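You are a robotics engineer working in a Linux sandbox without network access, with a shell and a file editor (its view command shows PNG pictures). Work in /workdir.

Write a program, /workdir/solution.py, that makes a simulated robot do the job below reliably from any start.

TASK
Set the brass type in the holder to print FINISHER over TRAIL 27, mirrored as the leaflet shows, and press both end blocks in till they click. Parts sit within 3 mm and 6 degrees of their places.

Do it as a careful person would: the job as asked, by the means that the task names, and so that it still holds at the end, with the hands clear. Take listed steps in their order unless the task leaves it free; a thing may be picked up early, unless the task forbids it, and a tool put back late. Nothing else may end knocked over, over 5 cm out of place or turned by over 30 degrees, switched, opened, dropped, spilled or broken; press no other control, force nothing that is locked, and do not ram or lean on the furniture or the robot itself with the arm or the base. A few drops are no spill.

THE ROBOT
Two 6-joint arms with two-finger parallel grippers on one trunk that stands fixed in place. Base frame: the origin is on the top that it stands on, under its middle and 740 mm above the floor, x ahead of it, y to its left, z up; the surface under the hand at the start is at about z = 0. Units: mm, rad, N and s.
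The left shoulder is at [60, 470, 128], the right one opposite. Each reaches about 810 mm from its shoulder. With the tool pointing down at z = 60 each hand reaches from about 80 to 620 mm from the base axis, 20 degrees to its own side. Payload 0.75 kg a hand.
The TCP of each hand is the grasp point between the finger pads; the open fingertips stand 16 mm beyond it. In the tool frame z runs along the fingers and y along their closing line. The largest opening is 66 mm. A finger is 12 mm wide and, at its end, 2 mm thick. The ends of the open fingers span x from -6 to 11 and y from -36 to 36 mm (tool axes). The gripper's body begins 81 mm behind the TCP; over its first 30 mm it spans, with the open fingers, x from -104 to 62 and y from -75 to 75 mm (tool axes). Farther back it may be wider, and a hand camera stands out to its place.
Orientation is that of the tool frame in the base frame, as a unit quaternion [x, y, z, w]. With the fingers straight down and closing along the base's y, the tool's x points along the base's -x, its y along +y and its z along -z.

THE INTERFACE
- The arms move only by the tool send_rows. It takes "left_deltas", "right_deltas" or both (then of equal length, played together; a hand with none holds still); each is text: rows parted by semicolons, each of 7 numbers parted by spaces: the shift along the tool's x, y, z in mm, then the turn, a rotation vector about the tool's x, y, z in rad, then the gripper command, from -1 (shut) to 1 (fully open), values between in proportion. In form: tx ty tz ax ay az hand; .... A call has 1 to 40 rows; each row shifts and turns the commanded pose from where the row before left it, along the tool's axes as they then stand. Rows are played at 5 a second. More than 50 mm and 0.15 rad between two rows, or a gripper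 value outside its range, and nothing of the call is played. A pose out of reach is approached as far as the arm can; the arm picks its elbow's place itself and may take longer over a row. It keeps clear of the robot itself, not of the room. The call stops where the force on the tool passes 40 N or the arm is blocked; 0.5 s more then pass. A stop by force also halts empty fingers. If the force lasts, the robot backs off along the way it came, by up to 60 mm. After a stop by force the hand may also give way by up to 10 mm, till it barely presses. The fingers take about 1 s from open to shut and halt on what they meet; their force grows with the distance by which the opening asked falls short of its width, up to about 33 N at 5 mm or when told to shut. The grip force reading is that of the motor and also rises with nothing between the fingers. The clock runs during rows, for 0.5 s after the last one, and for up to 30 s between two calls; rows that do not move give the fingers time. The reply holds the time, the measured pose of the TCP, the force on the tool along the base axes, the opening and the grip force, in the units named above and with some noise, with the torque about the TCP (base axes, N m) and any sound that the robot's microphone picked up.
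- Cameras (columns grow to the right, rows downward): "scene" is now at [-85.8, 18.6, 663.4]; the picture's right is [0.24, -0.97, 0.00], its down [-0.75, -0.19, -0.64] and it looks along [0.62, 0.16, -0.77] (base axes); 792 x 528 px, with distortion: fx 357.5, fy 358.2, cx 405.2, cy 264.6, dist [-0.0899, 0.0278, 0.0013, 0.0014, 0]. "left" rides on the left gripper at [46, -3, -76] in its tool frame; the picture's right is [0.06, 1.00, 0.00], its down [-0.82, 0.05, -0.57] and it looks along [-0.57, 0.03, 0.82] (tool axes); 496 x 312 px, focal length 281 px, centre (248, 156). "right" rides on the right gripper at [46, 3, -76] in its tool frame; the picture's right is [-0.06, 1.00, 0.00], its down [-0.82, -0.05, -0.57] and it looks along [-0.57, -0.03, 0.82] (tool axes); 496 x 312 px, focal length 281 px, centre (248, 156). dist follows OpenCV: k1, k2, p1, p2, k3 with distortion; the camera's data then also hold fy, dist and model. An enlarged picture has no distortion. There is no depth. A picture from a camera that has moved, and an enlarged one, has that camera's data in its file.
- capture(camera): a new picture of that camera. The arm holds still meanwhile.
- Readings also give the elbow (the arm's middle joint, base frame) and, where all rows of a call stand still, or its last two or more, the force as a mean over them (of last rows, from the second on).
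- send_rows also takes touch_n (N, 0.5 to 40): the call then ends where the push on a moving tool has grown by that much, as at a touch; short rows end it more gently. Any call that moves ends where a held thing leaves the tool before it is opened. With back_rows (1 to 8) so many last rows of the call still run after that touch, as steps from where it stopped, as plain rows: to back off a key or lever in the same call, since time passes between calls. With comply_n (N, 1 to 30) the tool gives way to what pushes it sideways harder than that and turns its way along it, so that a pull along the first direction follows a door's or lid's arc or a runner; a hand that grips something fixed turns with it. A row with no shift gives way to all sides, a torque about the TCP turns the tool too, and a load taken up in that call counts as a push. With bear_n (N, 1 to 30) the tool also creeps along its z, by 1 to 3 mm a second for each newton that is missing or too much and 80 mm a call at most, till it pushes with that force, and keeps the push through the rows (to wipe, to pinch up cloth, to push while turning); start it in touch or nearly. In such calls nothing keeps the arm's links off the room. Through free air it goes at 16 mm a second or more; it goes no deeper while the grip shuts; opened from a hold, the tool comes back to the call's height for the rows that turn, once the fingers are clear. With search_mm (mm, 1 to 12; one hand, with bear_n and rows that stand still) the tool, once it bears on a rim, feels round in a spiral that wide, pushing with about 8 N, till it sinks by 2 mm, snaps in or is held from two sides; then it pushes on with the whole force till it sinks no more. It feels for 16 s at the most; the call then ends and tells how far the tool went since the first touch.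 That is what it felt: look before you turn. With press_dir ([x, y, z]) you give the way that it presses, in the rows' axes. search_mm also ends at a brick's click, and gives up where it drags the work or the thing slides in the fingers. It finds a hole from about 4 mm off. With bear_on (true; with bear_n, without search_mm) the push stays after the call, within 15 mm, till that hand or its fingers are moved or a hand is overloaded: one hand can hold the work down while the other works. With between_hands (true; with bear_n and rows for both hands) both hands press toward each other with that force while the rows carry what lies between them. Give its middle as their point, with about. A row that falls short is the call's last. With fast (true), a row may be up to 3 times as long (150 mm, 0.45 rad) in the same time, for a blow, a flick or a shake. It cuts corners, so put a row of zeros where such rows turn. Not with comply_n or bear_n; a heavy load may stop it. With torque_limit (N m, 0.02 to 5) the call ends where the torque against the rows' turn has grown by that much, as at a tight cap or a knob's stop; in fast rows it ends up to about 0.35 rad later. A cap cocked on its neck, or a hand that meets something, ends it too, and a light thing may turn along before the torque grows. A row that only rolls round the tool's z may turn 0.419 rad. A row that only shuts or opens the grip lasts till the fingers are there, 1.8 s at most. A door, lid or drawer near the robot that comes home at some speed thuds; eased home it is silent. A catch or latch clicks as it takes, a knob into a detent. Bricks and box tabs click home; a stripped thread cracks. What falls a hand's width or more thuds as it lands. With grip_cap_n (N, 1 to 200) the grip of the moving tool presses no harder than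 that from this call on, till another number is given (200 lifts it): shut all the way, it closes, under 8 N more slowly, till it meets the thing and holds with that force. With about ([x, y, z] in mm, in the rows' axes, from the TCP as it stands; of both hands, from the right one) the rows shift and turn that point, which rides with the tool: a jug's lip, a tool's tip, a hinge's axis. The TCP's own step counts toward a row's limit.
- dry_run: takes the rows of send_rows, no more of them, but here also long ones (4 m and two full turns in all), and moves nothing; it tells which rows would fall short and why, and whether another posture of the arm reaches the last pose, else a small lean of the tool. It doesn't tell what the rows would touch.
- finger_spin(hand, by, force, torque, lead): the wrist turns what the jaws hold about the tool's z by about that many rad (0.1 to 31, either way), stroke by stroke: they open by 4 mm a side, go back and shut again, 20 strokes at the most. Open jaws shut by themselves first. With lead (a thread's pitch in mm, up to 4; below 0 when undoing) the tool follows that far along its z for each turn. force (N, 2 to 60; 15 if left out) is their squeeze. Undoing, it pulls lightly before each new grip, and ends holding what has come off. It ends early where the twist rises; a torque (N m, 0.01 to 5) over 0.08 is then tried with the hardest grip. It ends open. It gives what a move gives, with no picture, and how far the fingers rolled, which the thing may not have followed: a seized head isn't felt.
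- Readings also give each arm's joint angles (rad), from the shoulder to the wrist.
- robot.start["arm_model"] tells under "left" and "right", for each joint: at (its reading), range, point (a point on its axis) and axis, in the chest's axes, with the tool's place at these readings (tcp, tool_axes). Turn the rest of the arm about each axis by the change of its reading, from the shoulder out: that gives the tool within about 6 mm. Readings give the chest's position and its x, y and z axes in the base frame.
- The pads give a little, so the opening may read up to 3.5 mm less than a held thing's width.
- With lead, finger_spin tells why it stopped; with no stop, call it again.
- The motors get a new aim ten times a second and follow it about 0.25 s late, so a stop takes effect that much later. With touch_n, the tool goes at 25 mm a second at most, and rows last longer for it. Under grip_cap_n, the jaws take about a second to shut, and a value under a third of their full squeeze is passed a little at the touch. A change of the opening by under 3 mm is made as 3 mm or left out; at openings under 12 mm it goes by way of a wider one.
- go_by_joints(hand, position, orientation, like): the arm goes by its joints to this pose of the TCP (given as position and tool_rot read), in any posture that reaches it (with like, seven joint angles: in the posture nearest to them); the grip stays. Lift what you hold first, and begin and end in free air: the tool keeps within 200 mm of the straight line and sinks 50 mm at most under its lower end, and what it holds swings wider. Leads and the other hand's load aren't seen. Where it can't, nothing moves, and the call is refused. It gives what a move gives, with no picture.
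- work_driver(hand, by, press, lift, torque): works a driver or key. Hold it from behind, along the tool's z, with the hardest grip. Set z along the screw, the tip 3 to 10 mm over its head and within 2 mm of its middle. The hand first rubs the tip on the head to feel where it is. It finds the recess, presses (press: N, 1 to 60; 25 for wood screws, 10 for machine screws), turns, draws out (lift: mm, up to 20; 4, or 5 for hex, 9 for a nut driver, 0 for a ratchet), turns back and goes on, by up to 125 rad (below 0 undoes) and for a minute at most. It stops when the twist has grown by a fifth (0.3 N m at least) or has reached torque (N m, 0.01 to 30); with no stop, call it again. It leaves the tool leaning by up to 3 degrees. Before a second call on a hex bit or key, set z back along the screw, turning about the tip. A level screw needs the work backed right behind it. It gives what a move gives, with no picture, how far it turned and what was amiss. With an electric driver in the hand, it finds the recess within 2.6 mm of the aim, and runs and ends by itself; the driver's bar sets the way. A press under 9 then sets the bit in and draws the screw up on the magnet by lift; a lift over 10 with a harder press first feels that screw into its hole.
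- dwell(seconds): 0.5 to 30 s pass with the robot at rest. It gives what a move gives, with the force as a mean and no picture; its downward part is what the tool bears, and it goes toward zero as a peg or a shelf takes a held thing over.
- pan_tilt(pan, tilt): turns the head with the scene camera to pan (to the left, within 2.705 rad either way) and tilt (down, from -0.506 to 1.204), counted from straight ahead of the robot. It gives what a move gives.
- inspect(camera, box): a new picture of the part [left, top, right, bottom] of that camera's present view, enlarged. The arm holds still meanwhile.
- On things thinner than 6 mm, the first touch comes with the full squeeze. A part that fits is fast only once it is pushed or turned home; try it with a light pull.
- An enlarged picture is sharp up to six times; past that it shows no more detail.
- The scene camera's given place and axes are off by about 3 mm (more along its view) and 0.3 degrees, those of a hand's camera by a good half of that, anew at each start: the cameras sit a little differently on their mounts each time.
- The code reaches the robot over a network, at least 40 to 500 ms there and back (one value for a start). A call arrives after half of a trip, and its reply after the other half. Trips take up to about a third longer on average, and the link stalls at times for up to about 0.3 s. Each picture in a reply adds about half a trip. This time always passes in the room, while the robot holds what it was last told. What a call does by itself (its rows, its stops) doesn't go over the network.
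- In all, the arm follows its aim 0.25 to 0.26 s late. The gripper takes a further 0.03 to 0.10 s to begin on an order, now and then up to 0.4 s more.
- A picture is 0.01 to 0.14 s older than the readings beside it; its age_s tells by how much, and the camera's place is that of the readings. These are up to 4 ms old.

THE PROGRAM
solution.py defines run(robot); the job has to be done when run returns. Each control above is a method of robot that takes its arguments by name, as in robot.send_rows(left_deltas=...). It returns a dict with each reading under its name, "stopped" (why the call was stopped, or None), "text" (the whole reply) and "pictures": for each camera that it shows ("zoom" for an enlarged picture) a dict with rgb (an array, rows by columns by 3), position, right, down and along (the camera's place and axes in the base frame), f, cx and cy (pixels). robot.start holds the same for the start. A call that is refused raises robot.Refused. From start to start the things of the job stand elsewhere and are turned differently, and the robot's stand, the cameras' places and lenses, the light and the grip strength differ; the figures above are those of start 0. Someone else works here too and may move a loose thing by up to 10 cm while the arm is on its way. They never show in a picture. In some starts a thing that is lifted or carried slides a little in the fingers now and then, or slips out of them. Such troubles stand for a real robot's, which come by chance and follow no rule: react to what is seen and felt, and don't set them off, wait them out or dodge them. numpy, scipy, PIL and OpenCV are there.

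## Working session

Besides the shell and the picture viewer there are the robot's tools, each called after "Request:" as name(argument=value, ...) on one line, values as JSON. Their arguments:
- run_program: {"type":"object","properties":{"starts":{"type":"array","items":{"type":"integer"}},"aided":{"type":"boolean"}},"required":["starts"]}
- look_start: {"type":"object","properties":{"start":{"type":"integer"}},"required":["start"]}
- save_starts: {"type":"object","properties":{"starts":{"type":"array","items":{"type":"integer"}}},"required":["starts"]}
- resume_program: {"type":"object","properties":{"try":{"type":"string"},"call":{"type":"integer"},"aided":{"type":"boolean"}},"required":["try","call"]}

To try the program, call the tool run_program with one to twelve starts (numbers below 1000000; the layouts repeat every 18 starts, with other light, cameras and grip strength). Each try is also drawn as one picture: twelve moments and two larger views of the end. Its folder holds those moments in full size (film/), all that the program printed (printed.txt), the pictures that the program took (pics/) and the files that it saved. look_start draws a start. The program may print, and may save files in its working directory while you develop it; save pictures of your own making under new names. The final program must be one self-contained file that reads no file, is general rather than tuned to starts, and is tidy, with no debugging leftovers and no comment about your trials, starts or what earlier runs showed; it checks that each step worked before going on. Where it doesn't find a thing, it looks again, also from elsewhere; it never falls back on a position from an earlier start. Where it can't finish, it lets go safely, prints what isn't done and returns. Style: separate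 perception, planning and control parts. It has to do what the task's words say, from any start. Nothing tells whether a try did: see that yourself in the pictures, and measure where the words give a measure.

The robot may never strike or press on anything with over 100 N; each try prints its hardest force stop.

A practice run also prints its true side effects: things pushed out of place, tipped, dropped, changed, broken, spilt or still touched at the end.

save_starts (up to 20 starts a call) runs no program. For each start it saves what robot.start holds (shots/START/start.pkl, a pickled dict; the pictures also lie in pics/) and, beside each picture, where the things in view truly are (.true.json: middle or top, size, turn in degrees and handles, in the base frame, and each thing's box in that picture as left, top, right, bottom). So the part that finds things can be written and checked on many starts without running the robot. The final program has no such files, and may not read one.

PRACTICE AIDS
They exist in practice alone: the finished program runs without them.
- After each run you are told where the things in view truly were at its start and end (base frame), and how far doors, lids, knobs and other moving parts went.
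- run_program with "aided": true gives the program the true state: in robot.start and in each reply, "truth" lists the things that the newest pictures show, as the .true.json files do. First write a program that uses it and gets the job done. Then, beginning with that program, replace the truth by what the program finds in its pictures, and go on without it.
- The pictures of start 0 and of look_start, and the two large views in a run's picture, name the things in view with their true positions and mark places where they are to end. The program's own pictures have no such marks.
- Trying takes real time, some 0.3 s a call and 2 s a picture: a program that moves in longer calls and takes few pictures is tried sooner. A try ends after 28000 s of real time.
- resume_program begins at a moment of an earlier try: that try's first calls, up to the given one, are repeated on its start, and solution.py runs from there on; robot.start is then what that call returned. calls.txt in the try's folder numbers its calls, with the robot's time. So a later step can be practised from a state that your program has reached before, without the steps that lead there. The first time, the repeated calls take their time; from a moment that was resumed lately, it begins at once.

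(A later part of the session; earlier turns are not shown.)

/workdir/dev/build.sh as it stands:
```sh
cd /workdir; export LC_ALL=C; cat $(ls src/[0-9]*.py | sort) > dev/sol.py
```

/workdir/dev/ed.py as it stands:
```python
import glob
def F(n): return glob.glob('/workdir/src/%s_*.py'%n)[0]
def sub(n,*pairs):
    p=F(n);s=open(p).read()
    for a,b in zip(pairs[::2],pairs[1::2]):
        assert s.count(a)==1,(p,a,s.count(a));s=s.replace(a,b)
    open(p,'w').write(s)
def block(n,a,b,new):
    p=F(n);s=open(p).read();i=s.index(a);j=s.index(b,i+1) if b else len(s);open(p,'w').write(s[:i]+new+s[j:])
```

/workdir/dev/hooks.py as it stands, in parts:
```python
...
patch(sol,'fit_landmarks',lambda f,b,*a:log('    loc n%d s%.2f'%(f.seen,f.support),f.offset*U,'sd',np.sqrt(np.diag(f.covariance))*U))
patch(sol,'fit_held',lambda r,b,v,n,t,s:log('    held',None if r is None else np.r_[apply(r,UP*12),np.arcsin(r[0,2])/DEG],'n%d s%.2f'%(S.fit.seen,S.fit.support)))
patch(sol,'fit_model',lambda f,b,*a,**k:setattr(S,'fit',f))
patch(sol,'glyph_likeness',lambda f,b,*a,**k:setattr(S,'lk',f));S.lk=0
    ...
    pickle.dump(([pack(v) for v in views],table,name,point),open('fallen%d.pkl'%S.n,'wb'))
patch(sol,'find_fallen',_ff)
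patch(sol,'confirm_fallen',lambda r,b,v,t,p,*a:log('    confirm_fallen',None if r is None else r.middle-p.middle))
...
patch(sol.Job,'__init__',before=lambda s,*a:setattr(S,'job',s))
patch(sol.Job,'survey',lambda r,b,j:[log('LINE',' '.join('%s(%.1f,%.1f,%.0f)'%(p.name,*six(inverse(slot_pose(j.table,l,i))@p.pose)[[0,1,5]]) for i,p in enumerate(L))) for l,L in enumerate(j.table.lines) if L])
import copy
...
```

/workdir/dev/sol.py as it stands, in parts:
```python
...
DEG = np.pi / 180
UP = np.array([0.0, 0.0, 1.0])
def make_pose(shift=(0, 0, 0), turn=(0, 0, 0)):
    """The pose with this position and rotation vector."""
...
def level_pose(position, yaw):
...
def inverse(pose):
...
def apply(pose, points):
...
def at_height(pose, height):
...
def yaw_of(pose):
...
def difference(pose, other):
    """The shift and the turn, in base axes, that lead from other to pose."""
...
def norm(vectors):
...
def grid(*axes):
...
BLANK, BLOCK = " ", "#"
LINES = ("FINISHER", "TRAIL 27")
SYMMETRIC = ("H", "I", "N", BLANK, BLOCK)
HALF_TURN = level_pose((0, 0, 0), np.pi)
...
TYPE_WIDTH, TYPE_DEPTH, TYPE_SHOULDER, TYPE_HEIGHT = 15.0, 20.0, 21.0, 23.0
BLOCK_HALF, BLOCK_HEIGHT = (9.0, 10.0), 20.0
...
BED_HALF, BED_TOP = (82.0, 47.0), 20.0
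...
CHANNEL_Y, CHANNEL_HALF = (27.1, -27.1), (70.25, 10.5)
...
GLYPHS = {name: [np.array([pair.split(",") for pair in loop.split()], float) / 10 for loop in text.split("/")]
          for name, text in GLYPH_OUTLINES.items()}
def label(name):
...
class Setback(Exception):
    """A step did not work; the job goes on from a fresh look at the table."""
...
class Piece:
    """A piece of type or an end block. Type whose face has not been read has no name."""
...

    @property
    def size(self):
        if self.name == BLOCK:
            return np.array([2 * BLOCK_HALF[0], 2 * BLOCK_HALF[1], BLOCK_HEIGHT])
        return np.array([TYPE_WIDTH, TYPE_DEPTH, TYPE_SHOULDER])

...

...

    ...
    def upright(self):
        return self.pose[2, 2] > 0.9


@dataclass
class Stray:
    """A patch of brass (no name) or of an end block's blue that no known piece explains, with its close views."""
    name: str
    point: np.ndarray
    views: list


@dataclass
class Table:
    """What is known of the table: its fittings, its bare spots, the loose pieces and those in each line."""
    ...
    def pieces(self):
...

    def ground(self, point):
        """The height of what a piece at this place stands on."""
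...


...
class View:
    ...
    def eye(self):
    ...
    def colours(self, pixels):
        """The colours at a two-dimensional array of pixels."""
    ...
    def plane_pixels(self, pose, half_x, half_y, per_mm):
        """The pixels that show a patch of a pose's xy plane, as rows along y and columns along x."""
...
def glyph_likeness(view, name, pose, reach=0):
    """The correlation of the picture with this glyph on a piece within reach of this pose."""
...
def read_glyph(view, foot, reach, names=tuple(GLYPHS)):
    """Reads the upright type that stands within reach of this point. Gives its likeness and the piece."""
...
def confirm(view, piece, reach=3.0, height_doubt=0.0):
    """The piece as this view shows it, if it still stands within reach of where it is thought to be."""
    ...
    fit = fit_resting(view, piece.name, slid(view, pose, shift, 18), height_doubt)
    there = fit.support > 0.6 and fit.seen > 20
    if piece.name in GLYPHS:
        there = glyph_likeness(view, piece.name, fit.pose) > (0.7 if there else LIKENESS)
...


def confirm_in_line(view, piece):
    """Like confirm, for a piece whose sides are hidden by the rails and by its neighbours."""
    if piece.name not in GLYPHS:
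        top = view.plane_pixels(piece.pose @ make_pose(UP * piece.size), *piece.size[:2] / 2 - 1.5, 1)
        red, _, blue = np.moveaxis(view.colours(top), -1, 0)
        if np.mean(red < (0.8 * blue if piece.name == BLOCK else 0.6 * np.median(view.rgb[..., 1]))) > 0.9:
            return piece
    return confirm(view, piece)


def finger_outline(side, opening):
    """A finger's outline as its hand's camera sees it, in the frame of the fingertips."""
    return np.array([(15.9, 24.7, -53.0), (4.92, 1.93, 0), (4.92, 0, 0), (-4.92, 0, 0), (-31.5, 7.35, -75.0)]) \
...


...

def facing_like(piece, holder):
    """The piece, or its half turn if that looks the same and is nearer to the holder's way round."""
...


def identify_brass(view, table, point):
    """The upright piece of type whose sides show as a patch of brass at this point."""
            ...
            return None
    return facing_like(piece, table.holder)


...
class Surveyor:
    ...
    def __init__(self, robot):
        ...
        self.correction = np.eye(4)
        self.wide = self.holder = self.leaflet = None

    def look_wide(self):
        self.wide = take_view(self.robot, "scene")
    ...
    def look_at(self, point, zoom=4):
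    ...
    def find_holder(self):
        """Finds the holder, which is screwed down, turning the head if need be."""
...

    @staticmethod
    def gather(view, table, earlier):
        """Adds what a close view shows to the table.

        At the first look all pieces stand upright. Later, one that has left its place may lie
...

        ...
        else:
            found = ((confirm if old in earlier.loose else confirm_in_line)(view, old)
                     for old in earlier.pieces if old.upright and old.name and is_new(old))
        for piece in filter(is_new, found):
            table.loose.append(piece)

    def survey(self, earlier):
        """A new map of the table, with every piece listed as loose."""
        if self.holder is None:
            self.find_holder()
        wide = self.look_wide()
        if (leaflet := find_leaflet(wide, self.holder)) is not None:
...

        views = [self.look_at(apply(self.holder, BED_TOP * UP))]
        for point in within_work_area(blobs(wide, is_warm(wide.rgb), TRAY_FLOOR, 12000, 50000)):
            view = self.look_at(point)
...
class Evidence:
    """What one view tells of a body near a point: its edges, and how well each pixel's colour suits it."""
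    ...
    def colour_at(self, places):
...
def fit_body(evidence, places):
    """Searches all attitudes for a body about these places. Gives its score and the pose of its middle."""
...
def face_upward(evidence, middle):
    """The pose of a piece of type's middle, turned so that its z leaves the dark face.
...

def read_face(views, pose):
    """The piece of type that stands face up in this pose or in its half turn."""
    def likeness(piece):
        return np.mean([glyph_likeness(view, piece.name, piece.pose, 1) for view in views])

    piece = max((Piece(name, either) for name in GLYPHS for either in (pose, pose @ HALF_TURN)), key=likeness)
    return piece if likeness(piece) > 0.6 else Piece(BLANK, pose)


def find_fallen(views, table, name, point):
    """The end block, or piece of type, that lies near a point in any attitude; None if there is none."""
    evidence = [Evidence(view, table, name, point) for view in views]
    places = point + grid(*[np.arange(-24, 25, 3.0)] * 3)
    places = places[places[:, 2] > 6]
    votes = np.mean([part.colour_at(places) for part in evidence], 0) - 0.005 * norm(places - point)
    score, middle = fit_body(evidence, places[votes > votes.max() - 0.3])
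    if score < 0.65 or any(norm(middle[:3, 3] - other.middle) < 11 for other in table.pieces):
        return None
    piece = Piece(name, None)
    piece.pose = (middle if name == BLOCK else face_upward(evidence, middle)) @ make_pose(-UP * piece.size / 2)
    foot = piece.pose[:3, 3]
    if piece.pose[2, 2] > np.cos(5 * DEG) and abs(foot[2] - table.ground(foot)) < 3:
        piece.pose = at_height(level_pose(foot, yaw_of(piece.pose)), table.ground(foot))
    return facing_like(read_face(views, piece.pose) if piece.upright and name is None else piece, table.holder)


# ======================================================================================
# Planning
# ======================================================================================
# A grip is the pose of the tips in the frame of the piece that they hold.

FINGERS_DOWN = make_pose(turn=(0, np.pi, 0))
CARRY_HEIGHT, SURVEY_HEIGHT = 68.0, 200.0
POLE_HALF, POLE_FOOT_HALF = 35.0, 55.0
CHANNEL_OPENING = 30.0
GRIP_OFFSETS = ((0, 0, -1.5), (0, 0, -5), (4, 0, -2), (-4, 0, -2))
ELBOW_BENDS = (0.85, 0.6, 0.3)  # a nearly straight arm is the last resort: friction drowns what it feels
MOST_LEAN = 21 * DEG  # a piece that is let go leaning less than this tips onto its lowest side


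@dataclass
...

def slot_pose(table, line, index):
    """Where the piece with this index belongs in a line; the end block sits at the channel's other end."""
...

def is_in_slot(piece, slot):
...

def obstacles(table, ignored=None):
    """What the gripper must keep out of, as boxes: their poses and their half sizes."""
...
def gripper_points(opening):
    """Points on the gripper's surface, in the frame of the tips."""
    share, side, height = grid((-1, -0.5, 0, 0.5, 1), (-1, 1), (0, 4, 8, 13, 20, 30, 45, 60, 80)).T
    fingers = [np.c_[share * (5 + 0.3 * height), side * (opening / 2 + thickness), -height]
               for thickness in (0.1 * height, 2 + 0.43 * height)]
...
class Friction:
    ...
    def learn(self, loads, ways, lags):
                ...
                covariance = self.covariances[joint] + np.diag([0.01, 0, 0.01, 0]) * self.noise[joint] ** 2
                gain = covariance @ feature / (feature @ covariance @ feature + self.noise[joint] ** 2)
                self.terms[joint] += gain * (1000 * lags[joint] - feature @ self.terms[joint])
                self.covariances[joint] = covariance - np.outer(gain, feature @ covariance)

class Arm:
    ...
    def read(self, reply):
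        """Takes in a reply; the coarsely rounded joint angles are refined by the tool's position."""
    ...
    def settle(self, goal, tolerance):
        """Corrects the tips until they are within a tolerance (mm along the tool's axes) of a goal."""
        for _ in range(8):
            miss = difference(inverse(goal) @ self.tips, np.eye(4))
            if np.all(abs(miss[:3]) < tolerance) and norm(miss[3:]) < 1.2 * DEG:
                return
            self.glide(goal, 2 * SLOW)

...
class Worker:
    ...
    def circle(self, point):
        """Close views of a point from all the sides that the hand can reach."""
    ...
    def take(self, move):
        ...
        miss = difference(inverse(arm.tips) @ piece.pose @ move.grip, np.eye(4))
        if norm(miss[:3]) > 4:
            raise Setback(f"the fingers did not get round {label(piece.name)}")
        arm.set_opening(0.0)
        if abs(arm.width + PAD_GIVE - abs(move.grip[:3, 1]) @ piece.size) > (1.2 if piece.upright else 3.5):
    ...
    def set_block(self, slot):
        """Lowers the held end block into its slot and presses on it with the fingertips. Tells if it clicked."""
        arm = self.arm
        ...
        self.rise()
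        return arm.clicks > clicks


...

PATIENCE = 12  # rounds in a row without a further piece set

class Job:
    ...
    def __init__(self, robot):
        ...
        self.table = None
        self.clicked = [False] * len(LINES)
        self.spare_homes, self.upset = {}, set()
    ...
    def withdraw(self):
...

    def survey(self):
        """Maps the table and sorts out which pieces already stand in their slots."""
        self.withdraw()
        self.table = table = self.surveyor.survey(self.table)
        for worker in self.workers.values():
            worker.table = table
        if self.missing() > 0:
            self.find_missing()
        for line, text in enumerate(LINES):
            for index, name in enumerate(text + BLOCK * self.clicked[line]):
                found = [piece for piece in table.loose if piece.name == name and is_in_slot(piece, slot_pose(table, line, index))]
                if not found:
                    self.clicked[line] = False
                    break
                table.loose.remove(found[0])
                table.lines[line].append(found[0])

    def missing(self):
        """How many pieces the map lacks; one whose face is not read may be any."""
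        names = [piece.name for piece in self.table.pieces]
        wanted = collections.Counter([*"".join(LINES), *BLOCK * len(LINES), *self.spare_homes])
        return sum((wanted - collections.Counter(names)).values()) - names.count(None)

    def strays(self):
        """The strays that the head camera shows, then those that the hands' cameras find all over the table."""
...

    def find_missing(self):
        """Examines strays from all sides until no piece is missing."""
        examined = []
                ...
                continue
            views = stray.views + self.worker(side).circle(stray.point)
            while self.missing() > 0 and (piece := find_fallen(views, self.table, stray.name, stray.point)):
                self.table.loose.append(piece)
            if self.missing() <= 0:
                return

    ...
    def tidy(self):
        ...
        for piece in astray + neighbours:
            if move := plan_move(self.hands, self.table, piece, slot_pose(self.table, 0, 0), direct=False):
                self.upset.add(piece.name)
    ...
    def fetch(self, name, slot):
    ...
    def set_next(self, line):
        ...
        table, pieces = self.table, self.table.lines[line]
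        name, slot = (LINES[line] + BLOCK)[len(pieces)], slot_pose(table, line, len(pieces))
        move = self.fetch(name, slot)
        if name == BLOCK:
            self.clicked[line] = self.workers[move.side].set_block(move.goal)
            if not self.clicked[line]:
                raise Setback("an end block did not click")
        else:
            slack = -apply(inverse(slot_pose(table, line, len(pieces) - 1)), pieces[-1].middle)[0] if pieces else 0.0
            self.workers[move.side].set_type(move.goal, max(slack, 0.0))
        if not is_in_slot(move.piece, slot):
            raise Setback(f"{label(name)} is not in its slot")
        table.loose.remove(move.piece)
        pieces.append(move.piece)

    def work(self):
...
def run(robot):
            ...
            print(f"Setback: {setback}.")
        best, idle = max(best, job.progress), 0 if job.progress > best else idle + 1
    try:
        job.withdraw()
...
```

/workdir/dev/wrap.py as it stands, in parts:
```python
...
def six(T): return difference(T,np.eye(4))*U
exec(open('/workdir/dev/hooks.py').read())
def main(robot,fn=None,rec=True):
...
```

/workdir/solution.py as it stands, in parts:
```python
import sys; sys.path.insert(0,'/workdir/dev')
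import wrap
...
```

View /tmp/a.png

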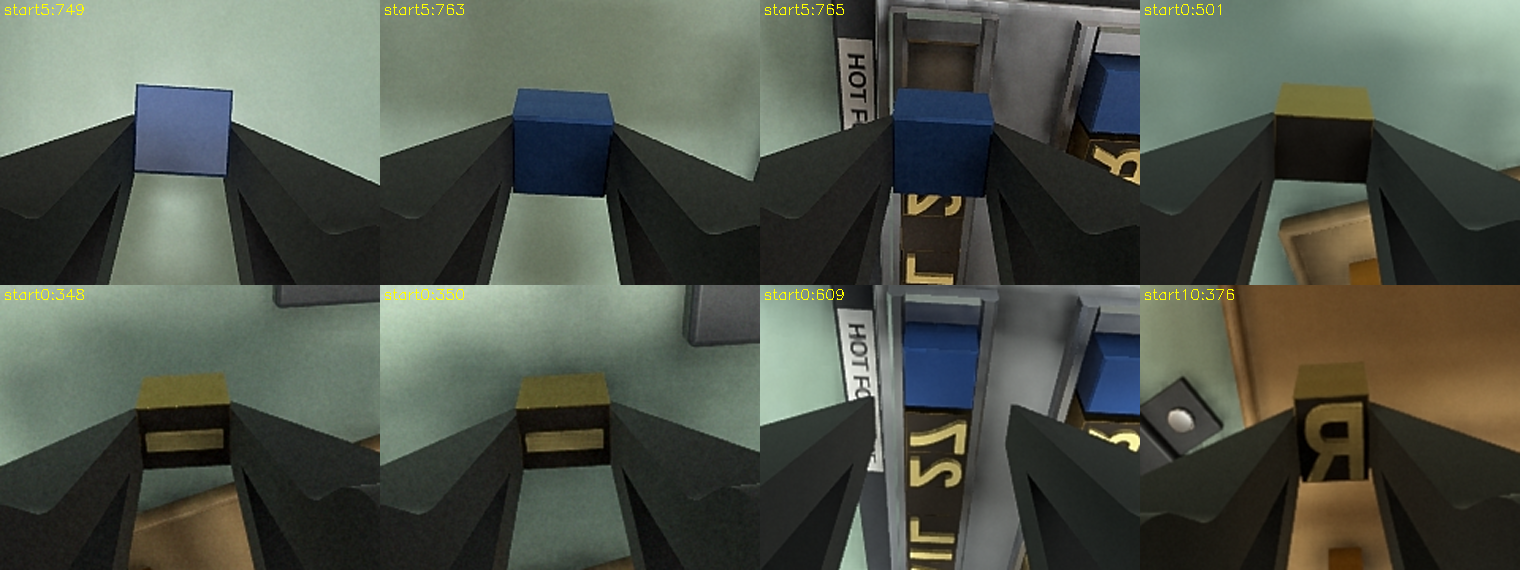

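```bash
cd /workdir/dev; cat > /tmp/e.py <<'E'
import sys;sys.path.insert(0,'/workdir/dev')
from ed import *
sub(1,'''        return self.pose[2, 2] > 0.9

''','''        return self.pose[2, 2] > 0.9

    def facing_like(self, pose):
        """The piece, or its half turn if that looks the same and is nearer to this pose's way round."""
        if self.name in SYMMETRIC and self.pose[:3, 0] @ pose[:3, 0] < 0:
            return Piece(self.name, self.pose @ HALF_TURN)
        return self

    def is_in(self, slot):
        miss = difference(inverse(slot) @ self.facing_like(slot).pose, np.eye(4))
        return norm(miss[:3]) < (2.8 if self.name in GLYPHS else 4.5) and norm(miss[3:]) < 6 * DEG

''','''    def ground(self, point):''','''    def slot(self, line, index):
        """Where the piece with this index belongs in a line; the end block sits at the channel's other end."""
        is_block = index == len(LINES[line])
        x = BLOCK_HALF[0] - CHANNEL_HALF[0] if is_block else CHANNEL_HALF[0] - (index + 0.5) * TYPE_WIDTH
        return self.holder @ make_pose((x, CHANNEL_Y[line], BED_TOP))

    def ground(self, point):''')
block(6,'def slot_pose','def obstacles','')
block(4,'def facing_like','def identify_brass','')
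sub(4,'facing_like(piece, table.holder)','piece.facing_like(table.holder)',
'''            found = ((confirm if old in earlier.loose else confirm_in_line)(view, old)
                     for old in earlier.pieces if old.upright and old.name and is_new(old))
''','''            found = (confirm(view, old) for old in earlier.loose if old.upright and is_new(old))
''','''    def survey(self, earlier):
        """A new map of the table, with every piece listed as loose."""
        if self.holder is None:
            self.find_holder()
''','''    def read_lines(self, view, table):
        """Checks the slots that have ever been filled.

        Only a line's open end can be disturbed, so what is hidden before the last piece that shows is still there.
        """
        for line, text in enumerate(LINES):
            due = [Piece(name, table.slot(line, index)) for index, name in enumerate((text + BLOCK)[:self.filled[line]])]
            seen = [confirm_in_line(view, piece) for piece in due]
            while due and not (seen[-1] and seen[-1].is_in(due[-1].pose)):
                table.loose += filter(None, [seen.pop()])
                due.pop()
            table.lines[line].extend(due)

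    def survey(self, earlier):
        """A new map of the table."""
        if self.holder is None:
            self.find_holder()
        if earlier is not None:
            self.filled = np.maximum(self.filled, [len(line) for line in earlier.lines])
''','''        views = [self.look_at(apply(self.holder, BED_TOP * UP))]
''','''        views = [self.look_at(apply(self.holder, BED_TOP * UP), 6)]
        self.read_lines(views[0], table)
''','''        self.wide = self.holder = self.leaflet = None
''','''        self.wide = self.holder = self.leaflet = None
        self.filled = [0] * len(LINES)
''')
sub(3,'''    there = fit.support > 0.6 and fit.seen > 20
''','''    between_rails = piece.pose[2, 3] > BED_TOP - 4
    there = fit.support > (0.45 if between_rails else 0.6) and fit.seen > 20
''')
block(3,'def confirm_in_line','def finger_outline','''def confirm_in_line(view, piece):
    """Like confirm, for a piece whose sides are hidden by the rails and by its neighbours."""
    if piece.name in GLYPHS:
        there = glyph_likeness(view, piece.name, piece.pose, 2) > 0.72
    else:
        top = view.plane_pixels(piece.pose @ make_pose(UP * piece.size), *piece.size[:2] / 2 - 2.5, 1)
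        red, _, blue = np.moveaxis(view.colours(top), -1, 0)
        there = np.mean(red < (0.8 * blue if piece.name == BLOCK else 0.6 * np.median(view.rgb[..., 1]))) > 0.9
    return piece if there else confirm(view, piece, 6)


''')
block('5b','def read_face',None,'''def read_face(views, pose):
    """The piece of type that stands face up in this pose or in its half turn."""
    def likeness(piece):
        return np.mean([glyph_likeness(view, piece.name, piece.pose, 1) for view in views])

    piece = max((Piece(name, either) for name in GLYPHS for either in (pose, pose @ HALF_TURN)), key=likeness)
    return piece if likeness(piece) > 0.6 else Piece(BLANK, pose)


def find_standing(views, table, names, point):
    """The type with one of these glyphs that most views show upright, at the same place, near a point."""
    for view in views[:2]:
        piece = read_glyph(view, np.r_[point[:2], table.ground(point)], 16, names)[1]
        if np.mean([glyph_likeness(other, piece.name, piece.pose, 2) > 0.78 for other in views]) > 0.7:
            return read_face(views, piece.pose)
    return None


def find_lying(views, table, name, point):
    """The end block, or piece of type, that lies near a point in any attitude; None if there is none."""
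    evidence = [Evidence(view, table, name, point) for view in views]
    places = point + grid(*[np.arange(-24, 25, 3.0)] * 3)
    places = places[places[:, 2] > 6]
    votes = np.mean([part.colour_at(places) for part in evidence], 0) - 0.005 * norm(places - point)
    score, middle = fit_body(evidence, places[votes > votes.max() - 0.3])
    if score < 0.55:
        return None
    piece = Piece(name, None)
    piece.pose = (middle if name == BLOCK else face_upward(evidence, middle)) @ make_pose(-UP * piece.size / 2)
    foot = piece.pose[:3, 3]
    if piece.pose[2, 2] > np.cos(5 * DEG) and abs(foot[2] - table.ground(foot)) < 3:
        piece.pose = at_height(level_pose(foot, yaw_of(piece.pose)), table.ground(foot))
    return read_face(views, piece.pose) if piece.upright and name is None else piece


def examine(stray, table, lacking):
    """A piece at a stray that is not yet on the map, which lacks pieces of these names; None if there is none."""
    def is_new(piece):
        return piece is not None and all(norm(piece.middle - other.middle) > 11 for other in table.pieces)

    glyphs = sorted(lacking & GLYPHS.keys())
    piece = find_standing(stray.views, table, glyphs, stray.point) if glyphs and stray.name is None else None
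    if not is_new(piece):
        piece = find_lying(stray.views, table, stray.name, stray.point)
    if not is_new(piece):
        return None
    if piece.name == BLANK and BLANK not in lacking:
        return Piece(None, piece.pose @ make_pose(UP * piece.size, (np.pi, 0, 0)))
    return piece.facing_like(table.holder)


''')
sub(6,'''(-1, 1), (0, 4, 8, 13, 20, 30, 45, 60, 80)).T
    fingers = [np.c_[share * (5 + 0.3 * height)''','''(-1, 1), np.r_[0:36:3, 36:81:9]).T
    fingers = [np.c_[share * (5.3 + 0.35 * height)''')
sub(7,'''        for _ in range(8):
            miss = difference(inverse(goal) @ self.tips, np.eye(4))
            if np.all(abs(miss[:3]) < tolerance) and norm(miss[3:]) < 1.2 * DEG:
                return
''','''        for attempt in range(8):
            miss = difference(inverse(goal) @ self.tips, np.eye(4))
            if np.all(abs(miss[:3]) < tolerance) and norm(miss[3:]) < 1.2 * DEG:
                return
            if attempt > 2 and norm(miss[:3]) > 4:
                raise Setback(f"something is in the {self.side} hand's way")
''','''                gain = covariance @ feature / (feature @ covariance @ feature + self.noise[joint] ** 2)
                self.terms[joint] += gain * (1000 * lags[joint] - feature @ self.terms[joint])
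''','''                spread = np.sqrt(feature @ covariance @ feature + self.noise[joint] ** 2)
                gain = covariance @ feature / spread ** 2
                surprise = 1000 * lags[joint] - feature @ self.terms[joint]
                self.terms[joint] += gain * np.clip(surprise, -2 * spread, 2 * spread)
''')
sub(8,'''        if norm(miss[:3]) > 4:
            raise Setback(f"the fingers did not get round {label(piece.name)}")
''','','PATIENCE = 12','PATIENCE = 16')
block(8,'    def survey(self):','    def strays','''    def survey(self):
        """Maps the table anew. Type that turns out to stand in its slot joins its line."""
        self.withdraw()
        self.table = table = self.surveyor.survey(self.table)
        for worker in self.workers.values():
            worker.table = table
        if self.lacking():
            self.find_lacking()
        for (line, text), piece in itertools.product(enumerate(LINES), list(table.loose)):
            count = len(table.lines[line])
            if piece.name == text[count:count + 1] and piece.is_in(table.slot(line, count)):
                table.loose.remove(piece)
                table.lines[line].append(piece)

    def lacking(self):
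        """The names of the pieces that the map lacks, unless those whose faces are not read make up for them."""
        names = [piece.name for piece in self.table.pieces]
        wanted = collections.Counter([*"".join(LINES), *BLOCK * len(LINES), *self.spare_homes])
        lacking = wanted - collections.Counter(names)
        return set(lacking) if sum(lacking.values()) > names.count(None) else set()

''')
sub(8,'def find_missing','def find_lacking','until no piece is missing','until no piece is lacking','''            views = stray.views + self.worker(side).circle(stray.point)
            while self.missing() > 0 and (piece := find_fallen(views, self.table, stray.name, stray.point)):
                self.table.loose.append(piece)
            if self.missing() <= 0:
''','''            stray = replace(stray, views=stray.views + self.worker(side).circle(stray.point))
            while self.lacking() and (piece := examine(stray, self.table, self.lacking())):
                self.table.loose.append(piece)
            if not self.lacking():
''','slot_pose(self.table, 0, 0)','self.table.slot(0, 0)','slot_pose(table, line, len(pieces))\n','table.slot(line, len(pieces))\n','slot_pose(table, line, len(pieces) - 1)','table.slot(line, len(pieces) - 1)','is_in_slot(move.piece, slot)','move.piece.is_in(slot)')
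s=open('/workdir/dev/hooks.py').read()
s=s.replace("slot_pose(j.table,l,i)","j.table.slot(l,i)").replace("patch(sol,'find_fallen',_ff)","patch(sol,'find_lying',_ff)\npatch(sol,'find_standing',lambda r,b,*a:r and log('STANDING',r.name,r.middle,'%.0f'%(yaw_of(r.pose)/DEG)))")
s=s.replace("""patch(sol,'fit_held',lambda r,b,v,n,t,s:log('    held',None if r is None else np.r_[apply(r,UP*12),np.arcsin(r[0,2])/DEG],'n%d s%.2f'%(S.fit.seen,S.fit.support)))
patch(sol,'fit_model',lambda f,b,*a,**k:setattr(S,'fit',f))""","""def _h(r,b,v,n,t,s):
    f=max(S.fits,key=lambda f:f.support) if r is None else min(S.fits,key=lambda f:abs(f.pose-t@r).sum())
    log('    held',None if r is None else np.r_[apply(r,UP*12),np.arcsin(r[0,2])/DEG],'n%d s%.2f'%(f.seen,f.support))
patch(sol,'fit_held',_h,lambda *a:S.fits.clear());S.fits=[]
patch(sol,'fit_model',lambda f,b,*a,**k:(setattr(S,'fit',f),S.fits.append(f)))""")
i=s.index("patch(sol.Job,'survey'");j=s.index('\n',i)
s=s[:i]+"""patch(sol,'confirm_in_line',lambda r,b,v,p:S.ln.append('%s%s%s'%(p.name,'%.2f'%S.lk if p.name in GLYPHS else '','' if r is p else '?' if r else '!')));S.ln=[]
patch(sol.Surveyor,'read_lines',lambda r,b,s,v,t:S.ln and log('LINE',[len(l) for l in t.lines],' '.join(S.ln)),lambda *a:S.ln.clear())"""+s[j:]
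open('/workdir/dev/hooks.py','w').write(s)
E
python3 /tmp/e.py && sh build.sh && grep -n 'slot_pose\|is_in_slot\|find_fallen\|missing' sol.py; python3 -c "import wrap"; cat dr.py | head -30; cat ../runs/014_start2/solution.py
```

```text
import u,pickle,sol,numpy as np,cv2,glob
from sol import *
def unpack(d):
    v=View.__new__(View);v.__dict__=dict(d);v.rgb=np.float32(v.rgb);return v
def cases(pat='*'):
    out=[]
    for f in sorted(glob.glob(f'/workdir/runs/{pat}/drops.pkl')):
        t,O,cl,wide=pickle.load(open(f,'rb'))
        for o in O: o['views']=[unpack(v) for v in o['views']];o['table']=t;o['run']=f.split('/')[-2];out.append(o)
    return out
def crop(v,p,mm=28,px=150,E=None):
    c=v.project(p);h=mm*v.focal/v.depth(p);k=px/2/h
    M=np.array([[k,0,px/2-k*c[0]],[0,k,px/2-k*c[1]]]);im=cv2.warpAffine(np.uint8(np.clip(v.rgb,0,255))[...,::-1].copy(),M,(px,px),flags=cv2.INTER_AREA)
    if E is not None:
        for q in (v.project(E[:,:3])-c)*k+px/2: cv2.circle(im,(int(round(q[0])),int(round(q[1]))),0,(255,0,255),-1)
    return im
if __name__=='__main__':
    C=cases();ims=[]
    for i,o in enumerate(C):
        print(i,o['run'],o['p'].round(),o['loc'],[(x['name'][7:12],x['centre'],x['tilt']) for x in o.get('truth',[]) if norm(x['centre']-o['p'])<28])
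        r=[crop(v,o['p']) for v in o['views']];r+=[r[0]*0]*(6-len(r));cv2.putText(r[0],str(i),(2,14),0,.5,(0,255,255));ims+=r
    u.save(ims,12)
import sys; sys.path.insert(0,'/workdir/dev')
from wrap import *
import wrap,u,copy
def exp(robot):
    job=Job(robot);job.survey();rng=np.random.default_rng(int(abs(job.table.holder[0,3])*100))
    try: job.set_line(0,3)
    except Setback: pass
    def reset():
        for w in job.workers.values():
            w.held=None;w.arm.set_opening(40.0);w.rise()
        job.survey()
    for name in list(rng.permutation(list('SHERTAL27')))[:7]+[' ','#','#']:
        try:
            t=job.table;ps=[p for p in t.loose if p.name==name and t.ground(p.middle)<7]
            if not ps: continue
            line=int(rng.integers(2));m=plan_move(job.hands,t,ps[0],slot_pose(t,line,int(rng.integers(3 if line==0 else 0,9))))
            w=job.worker(m.side);w.take(m);a=w.arm
            g=at_height(w.holding_at(m.goal),68);s=min(rng.uniform(0,1.25),1)
            p=straight_path(a.hand,a.angles,g,[s])[0];g=a.hand.forward(p)[0]
            w.travel(g)
            g2=raised(g,3)@make_pose(turn=(rng.normal()*.15,rng.choice([-1,1])*rng.uniform(.2,.55),0))
            if a.hand.solve(g2) is not None and clearance(apply(g2,gripper_points(40.)),obstacles(t))>5: a.glide(g2)
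            w.held=None;a.set_opening(40.0);a.glide(raised(g,10))
        except Setback as e: reset()
    reset();t=job.table;sv=job.surveyor;out=[]
    pts=[]
    cl=[sv.look(apply(t.holder,20*UP))]+[sv.look(x[:3,3]) for x in t.trays]+[sv.look(p,6) for p in within_work_area(blobs(sv.wide,unexplained(sv.wide,t,~is_table(sv.wide.rgb)),12,150,2500))]
    for v in cl:
        for col in (is_brass,is_blue):
            for p in within_work_area(blobs(v,cv2.erode(np.uint8(unexplained(v,t,col(v.rgb))),None),14,25,1500)):
                if all(norm(p-q)>18 for q in pts): pts.append(p)
    def pack(v): v=copy.copy(v);v.rgb=np.uint8(np.clip(v.rgb,0,255));return v.__dict__
    for p in pts: out.append(dict(p=p,views=[pack(sv.look(p,6))],loc=[]))
    robot.pan_tilt(pan=2.2,tilt=0);robot.capture(camera='scene')
    for o in sorted(out,key=lambda o:-o['p'][1]):
        p=o['p'];w=min(job.workers.values(),key=lambda w:norm(w.arm.chain.shoulder-p));w=job.worker(w.arm.side);a=w.arm;a.opening=66.
        try:
            if not w.oriented: w.orient()
            base=np.arctan2(*(p-a.chain.shoulder)[1::-1])
            for yaw,back in ((0,-20),(-135,70),(-45,70),(45,70),(135,70)):
                g=level_pose((p[0],p[1],75),base+yaw*DEG)@FINGERS_DOWN@make_pose((back,0,0))
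                if not can_work_at(a.hand,g,66.,obstacles(t),.3): continue
                w.travel(g);v=w.look();o['loc'].append(w.located)
                if yaw==0: o['truth']=[x for x in robot.capture(camera=a.side)['truth'] if norm(np.array(x['centre'])-p)<45]
                c=np.clip(v.project(p),v.size/6,v.size*5/6);box=[int(x) for x in np.r_[c-v.size/6,c+v.size/6]]
                full=robot.inspect(camera=a.side,box=[0,0,496,312])['pictures']['zoom']
                z=View(robot.inspect(camera=a.side,box=box)['pictures']['zoom']);z.pose=v.pose@inverse(View(full).pose)@z.pose
                hide_fingers(z,a.tips,a.width);o['views'].append(pack(z))
        except Setback as e: pass
    pickle.dump((t,out,[pack(v) for v in cl],pack(sv.wide)),open('drops.pkl','wb'))
    print(len(out),[len(o['views']) for o in out])
def run(robot):
    wrap.main(robot,exp)
```

```bash
cd /workdir/dev; cat > /tmp/e.py <<'E'
import sys;sys.path.insert(0,'/workdir/dev')
from ed import *
block(3,'def confirm_in_line','def finger_outline','''def confirm_in_line(view, piece):
    """Like confirm, for a piece whose sides are hidden by the rails and by its neighbours."""
    if piece.name in GLYPHS:
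        return confirm(view, piece, 5) or (piece if glyph_likeness(view, piece.name, piece.pose, 2) > 0.72 else None)
    top = view.plane_pixels(piece.pose @ make_pose(UP * piece.size), *piece.size[:2] / 2 - 2.5, 1)
    red, _, blue = np.moveaxis(view.colours(top), -1, 0)
    reddest = 0.8 * blue if piece.name == BLOCK else 0.6 * np.median(view.rgb[..., 1])
    return piece if np.mean(red < reddest) > 0.9 else None


''')
sub(4,'''    def read_lines(self, view, table):
        """Checks the slots that have ever been filled.
''','''    @staticmethod
    def read_lines(view, table, filled):
        """Checks so many slots of each line as have been filled.
''','[:self.filled[line]]','[:filled[line]]','extend(due)','extend(found or piece for found, piece in zip(seen, due))',
'def survey(self, earlier):','def survey(self, earlier, filled):','''        if earlier is not None:
            self.filled = np.maximum(self.filled, [len(line) for line in earlier.lines])
''','','self.read_lines(views[0], table)','self.read_lines(views[0], table, filled)','        self.filled = [0] * len(LINES)\n','')
sub(8,'self.clicked = [False] * len(LINES)','self.filled = [0] * len(LINES)','survey(self.table)','survey(self.table, self.filled)',
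'''                table.loose.remove(piece)
                table.lines[line].append(piece)
''','''                self.join(line, piece)

    def join(self, line, piece):
        self.table.loose.remove(piece)
        self.table.lines[line].append(piece)
        self.filled[line] = len(self.table.lines[line])
''','''        move = self.fetch(name, slot)
        if name == BLOCK:
            self.clicked[line] = self.workers[move.side].set_block(move.goal)
            if not self.clicked[line]:
                raise Setback("an end block did not click")
''','''        move = self.fetch(name, slot)
        self.filled[line] = len(pieces)
        if name == BLOCK:
            self.workers[move.side].set_block(move.goal)
''','''        table.loose.remove(move.piece)
        pieces.append(move.piece)
''','''        self.join(line, move.piece)
''','''and presses on it with the fingertips. Tells if it clicked."""''','''and presses on it with the fingertips till it clicks."""''','''        return arm.clicks > clicks
''','''        if arm.clicks == clicks:
            raise Setback("an end block did not click")
''','''    @property
    def progress(self):
        return sum(map(len, self.table.lines)) if self.table else 0

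''','','''        best, idle = max(best, job.progress), 0 if job.progress > best else idle + 1
''','''        best, idle = max(best, sum(job.filled)), 0 if sum(job.filled) > best else idle + 1
''','''        if not move.piece.is_in(slot):
            raise Setback(f"{label(name)} is not in its slot")
''','''            if not move.piece.is_in(slot):
                raise Setback(f"{label(name)} is not in its slot")
''')
E
python3 /tmp/e.py && sh build.sh && python3 -c "import wrap"; rm -rf ../runs/00[1-9]_* ; df -h . | tail -1
```

```text
/dev/vda        252G  3.3G   78G   5% /
```

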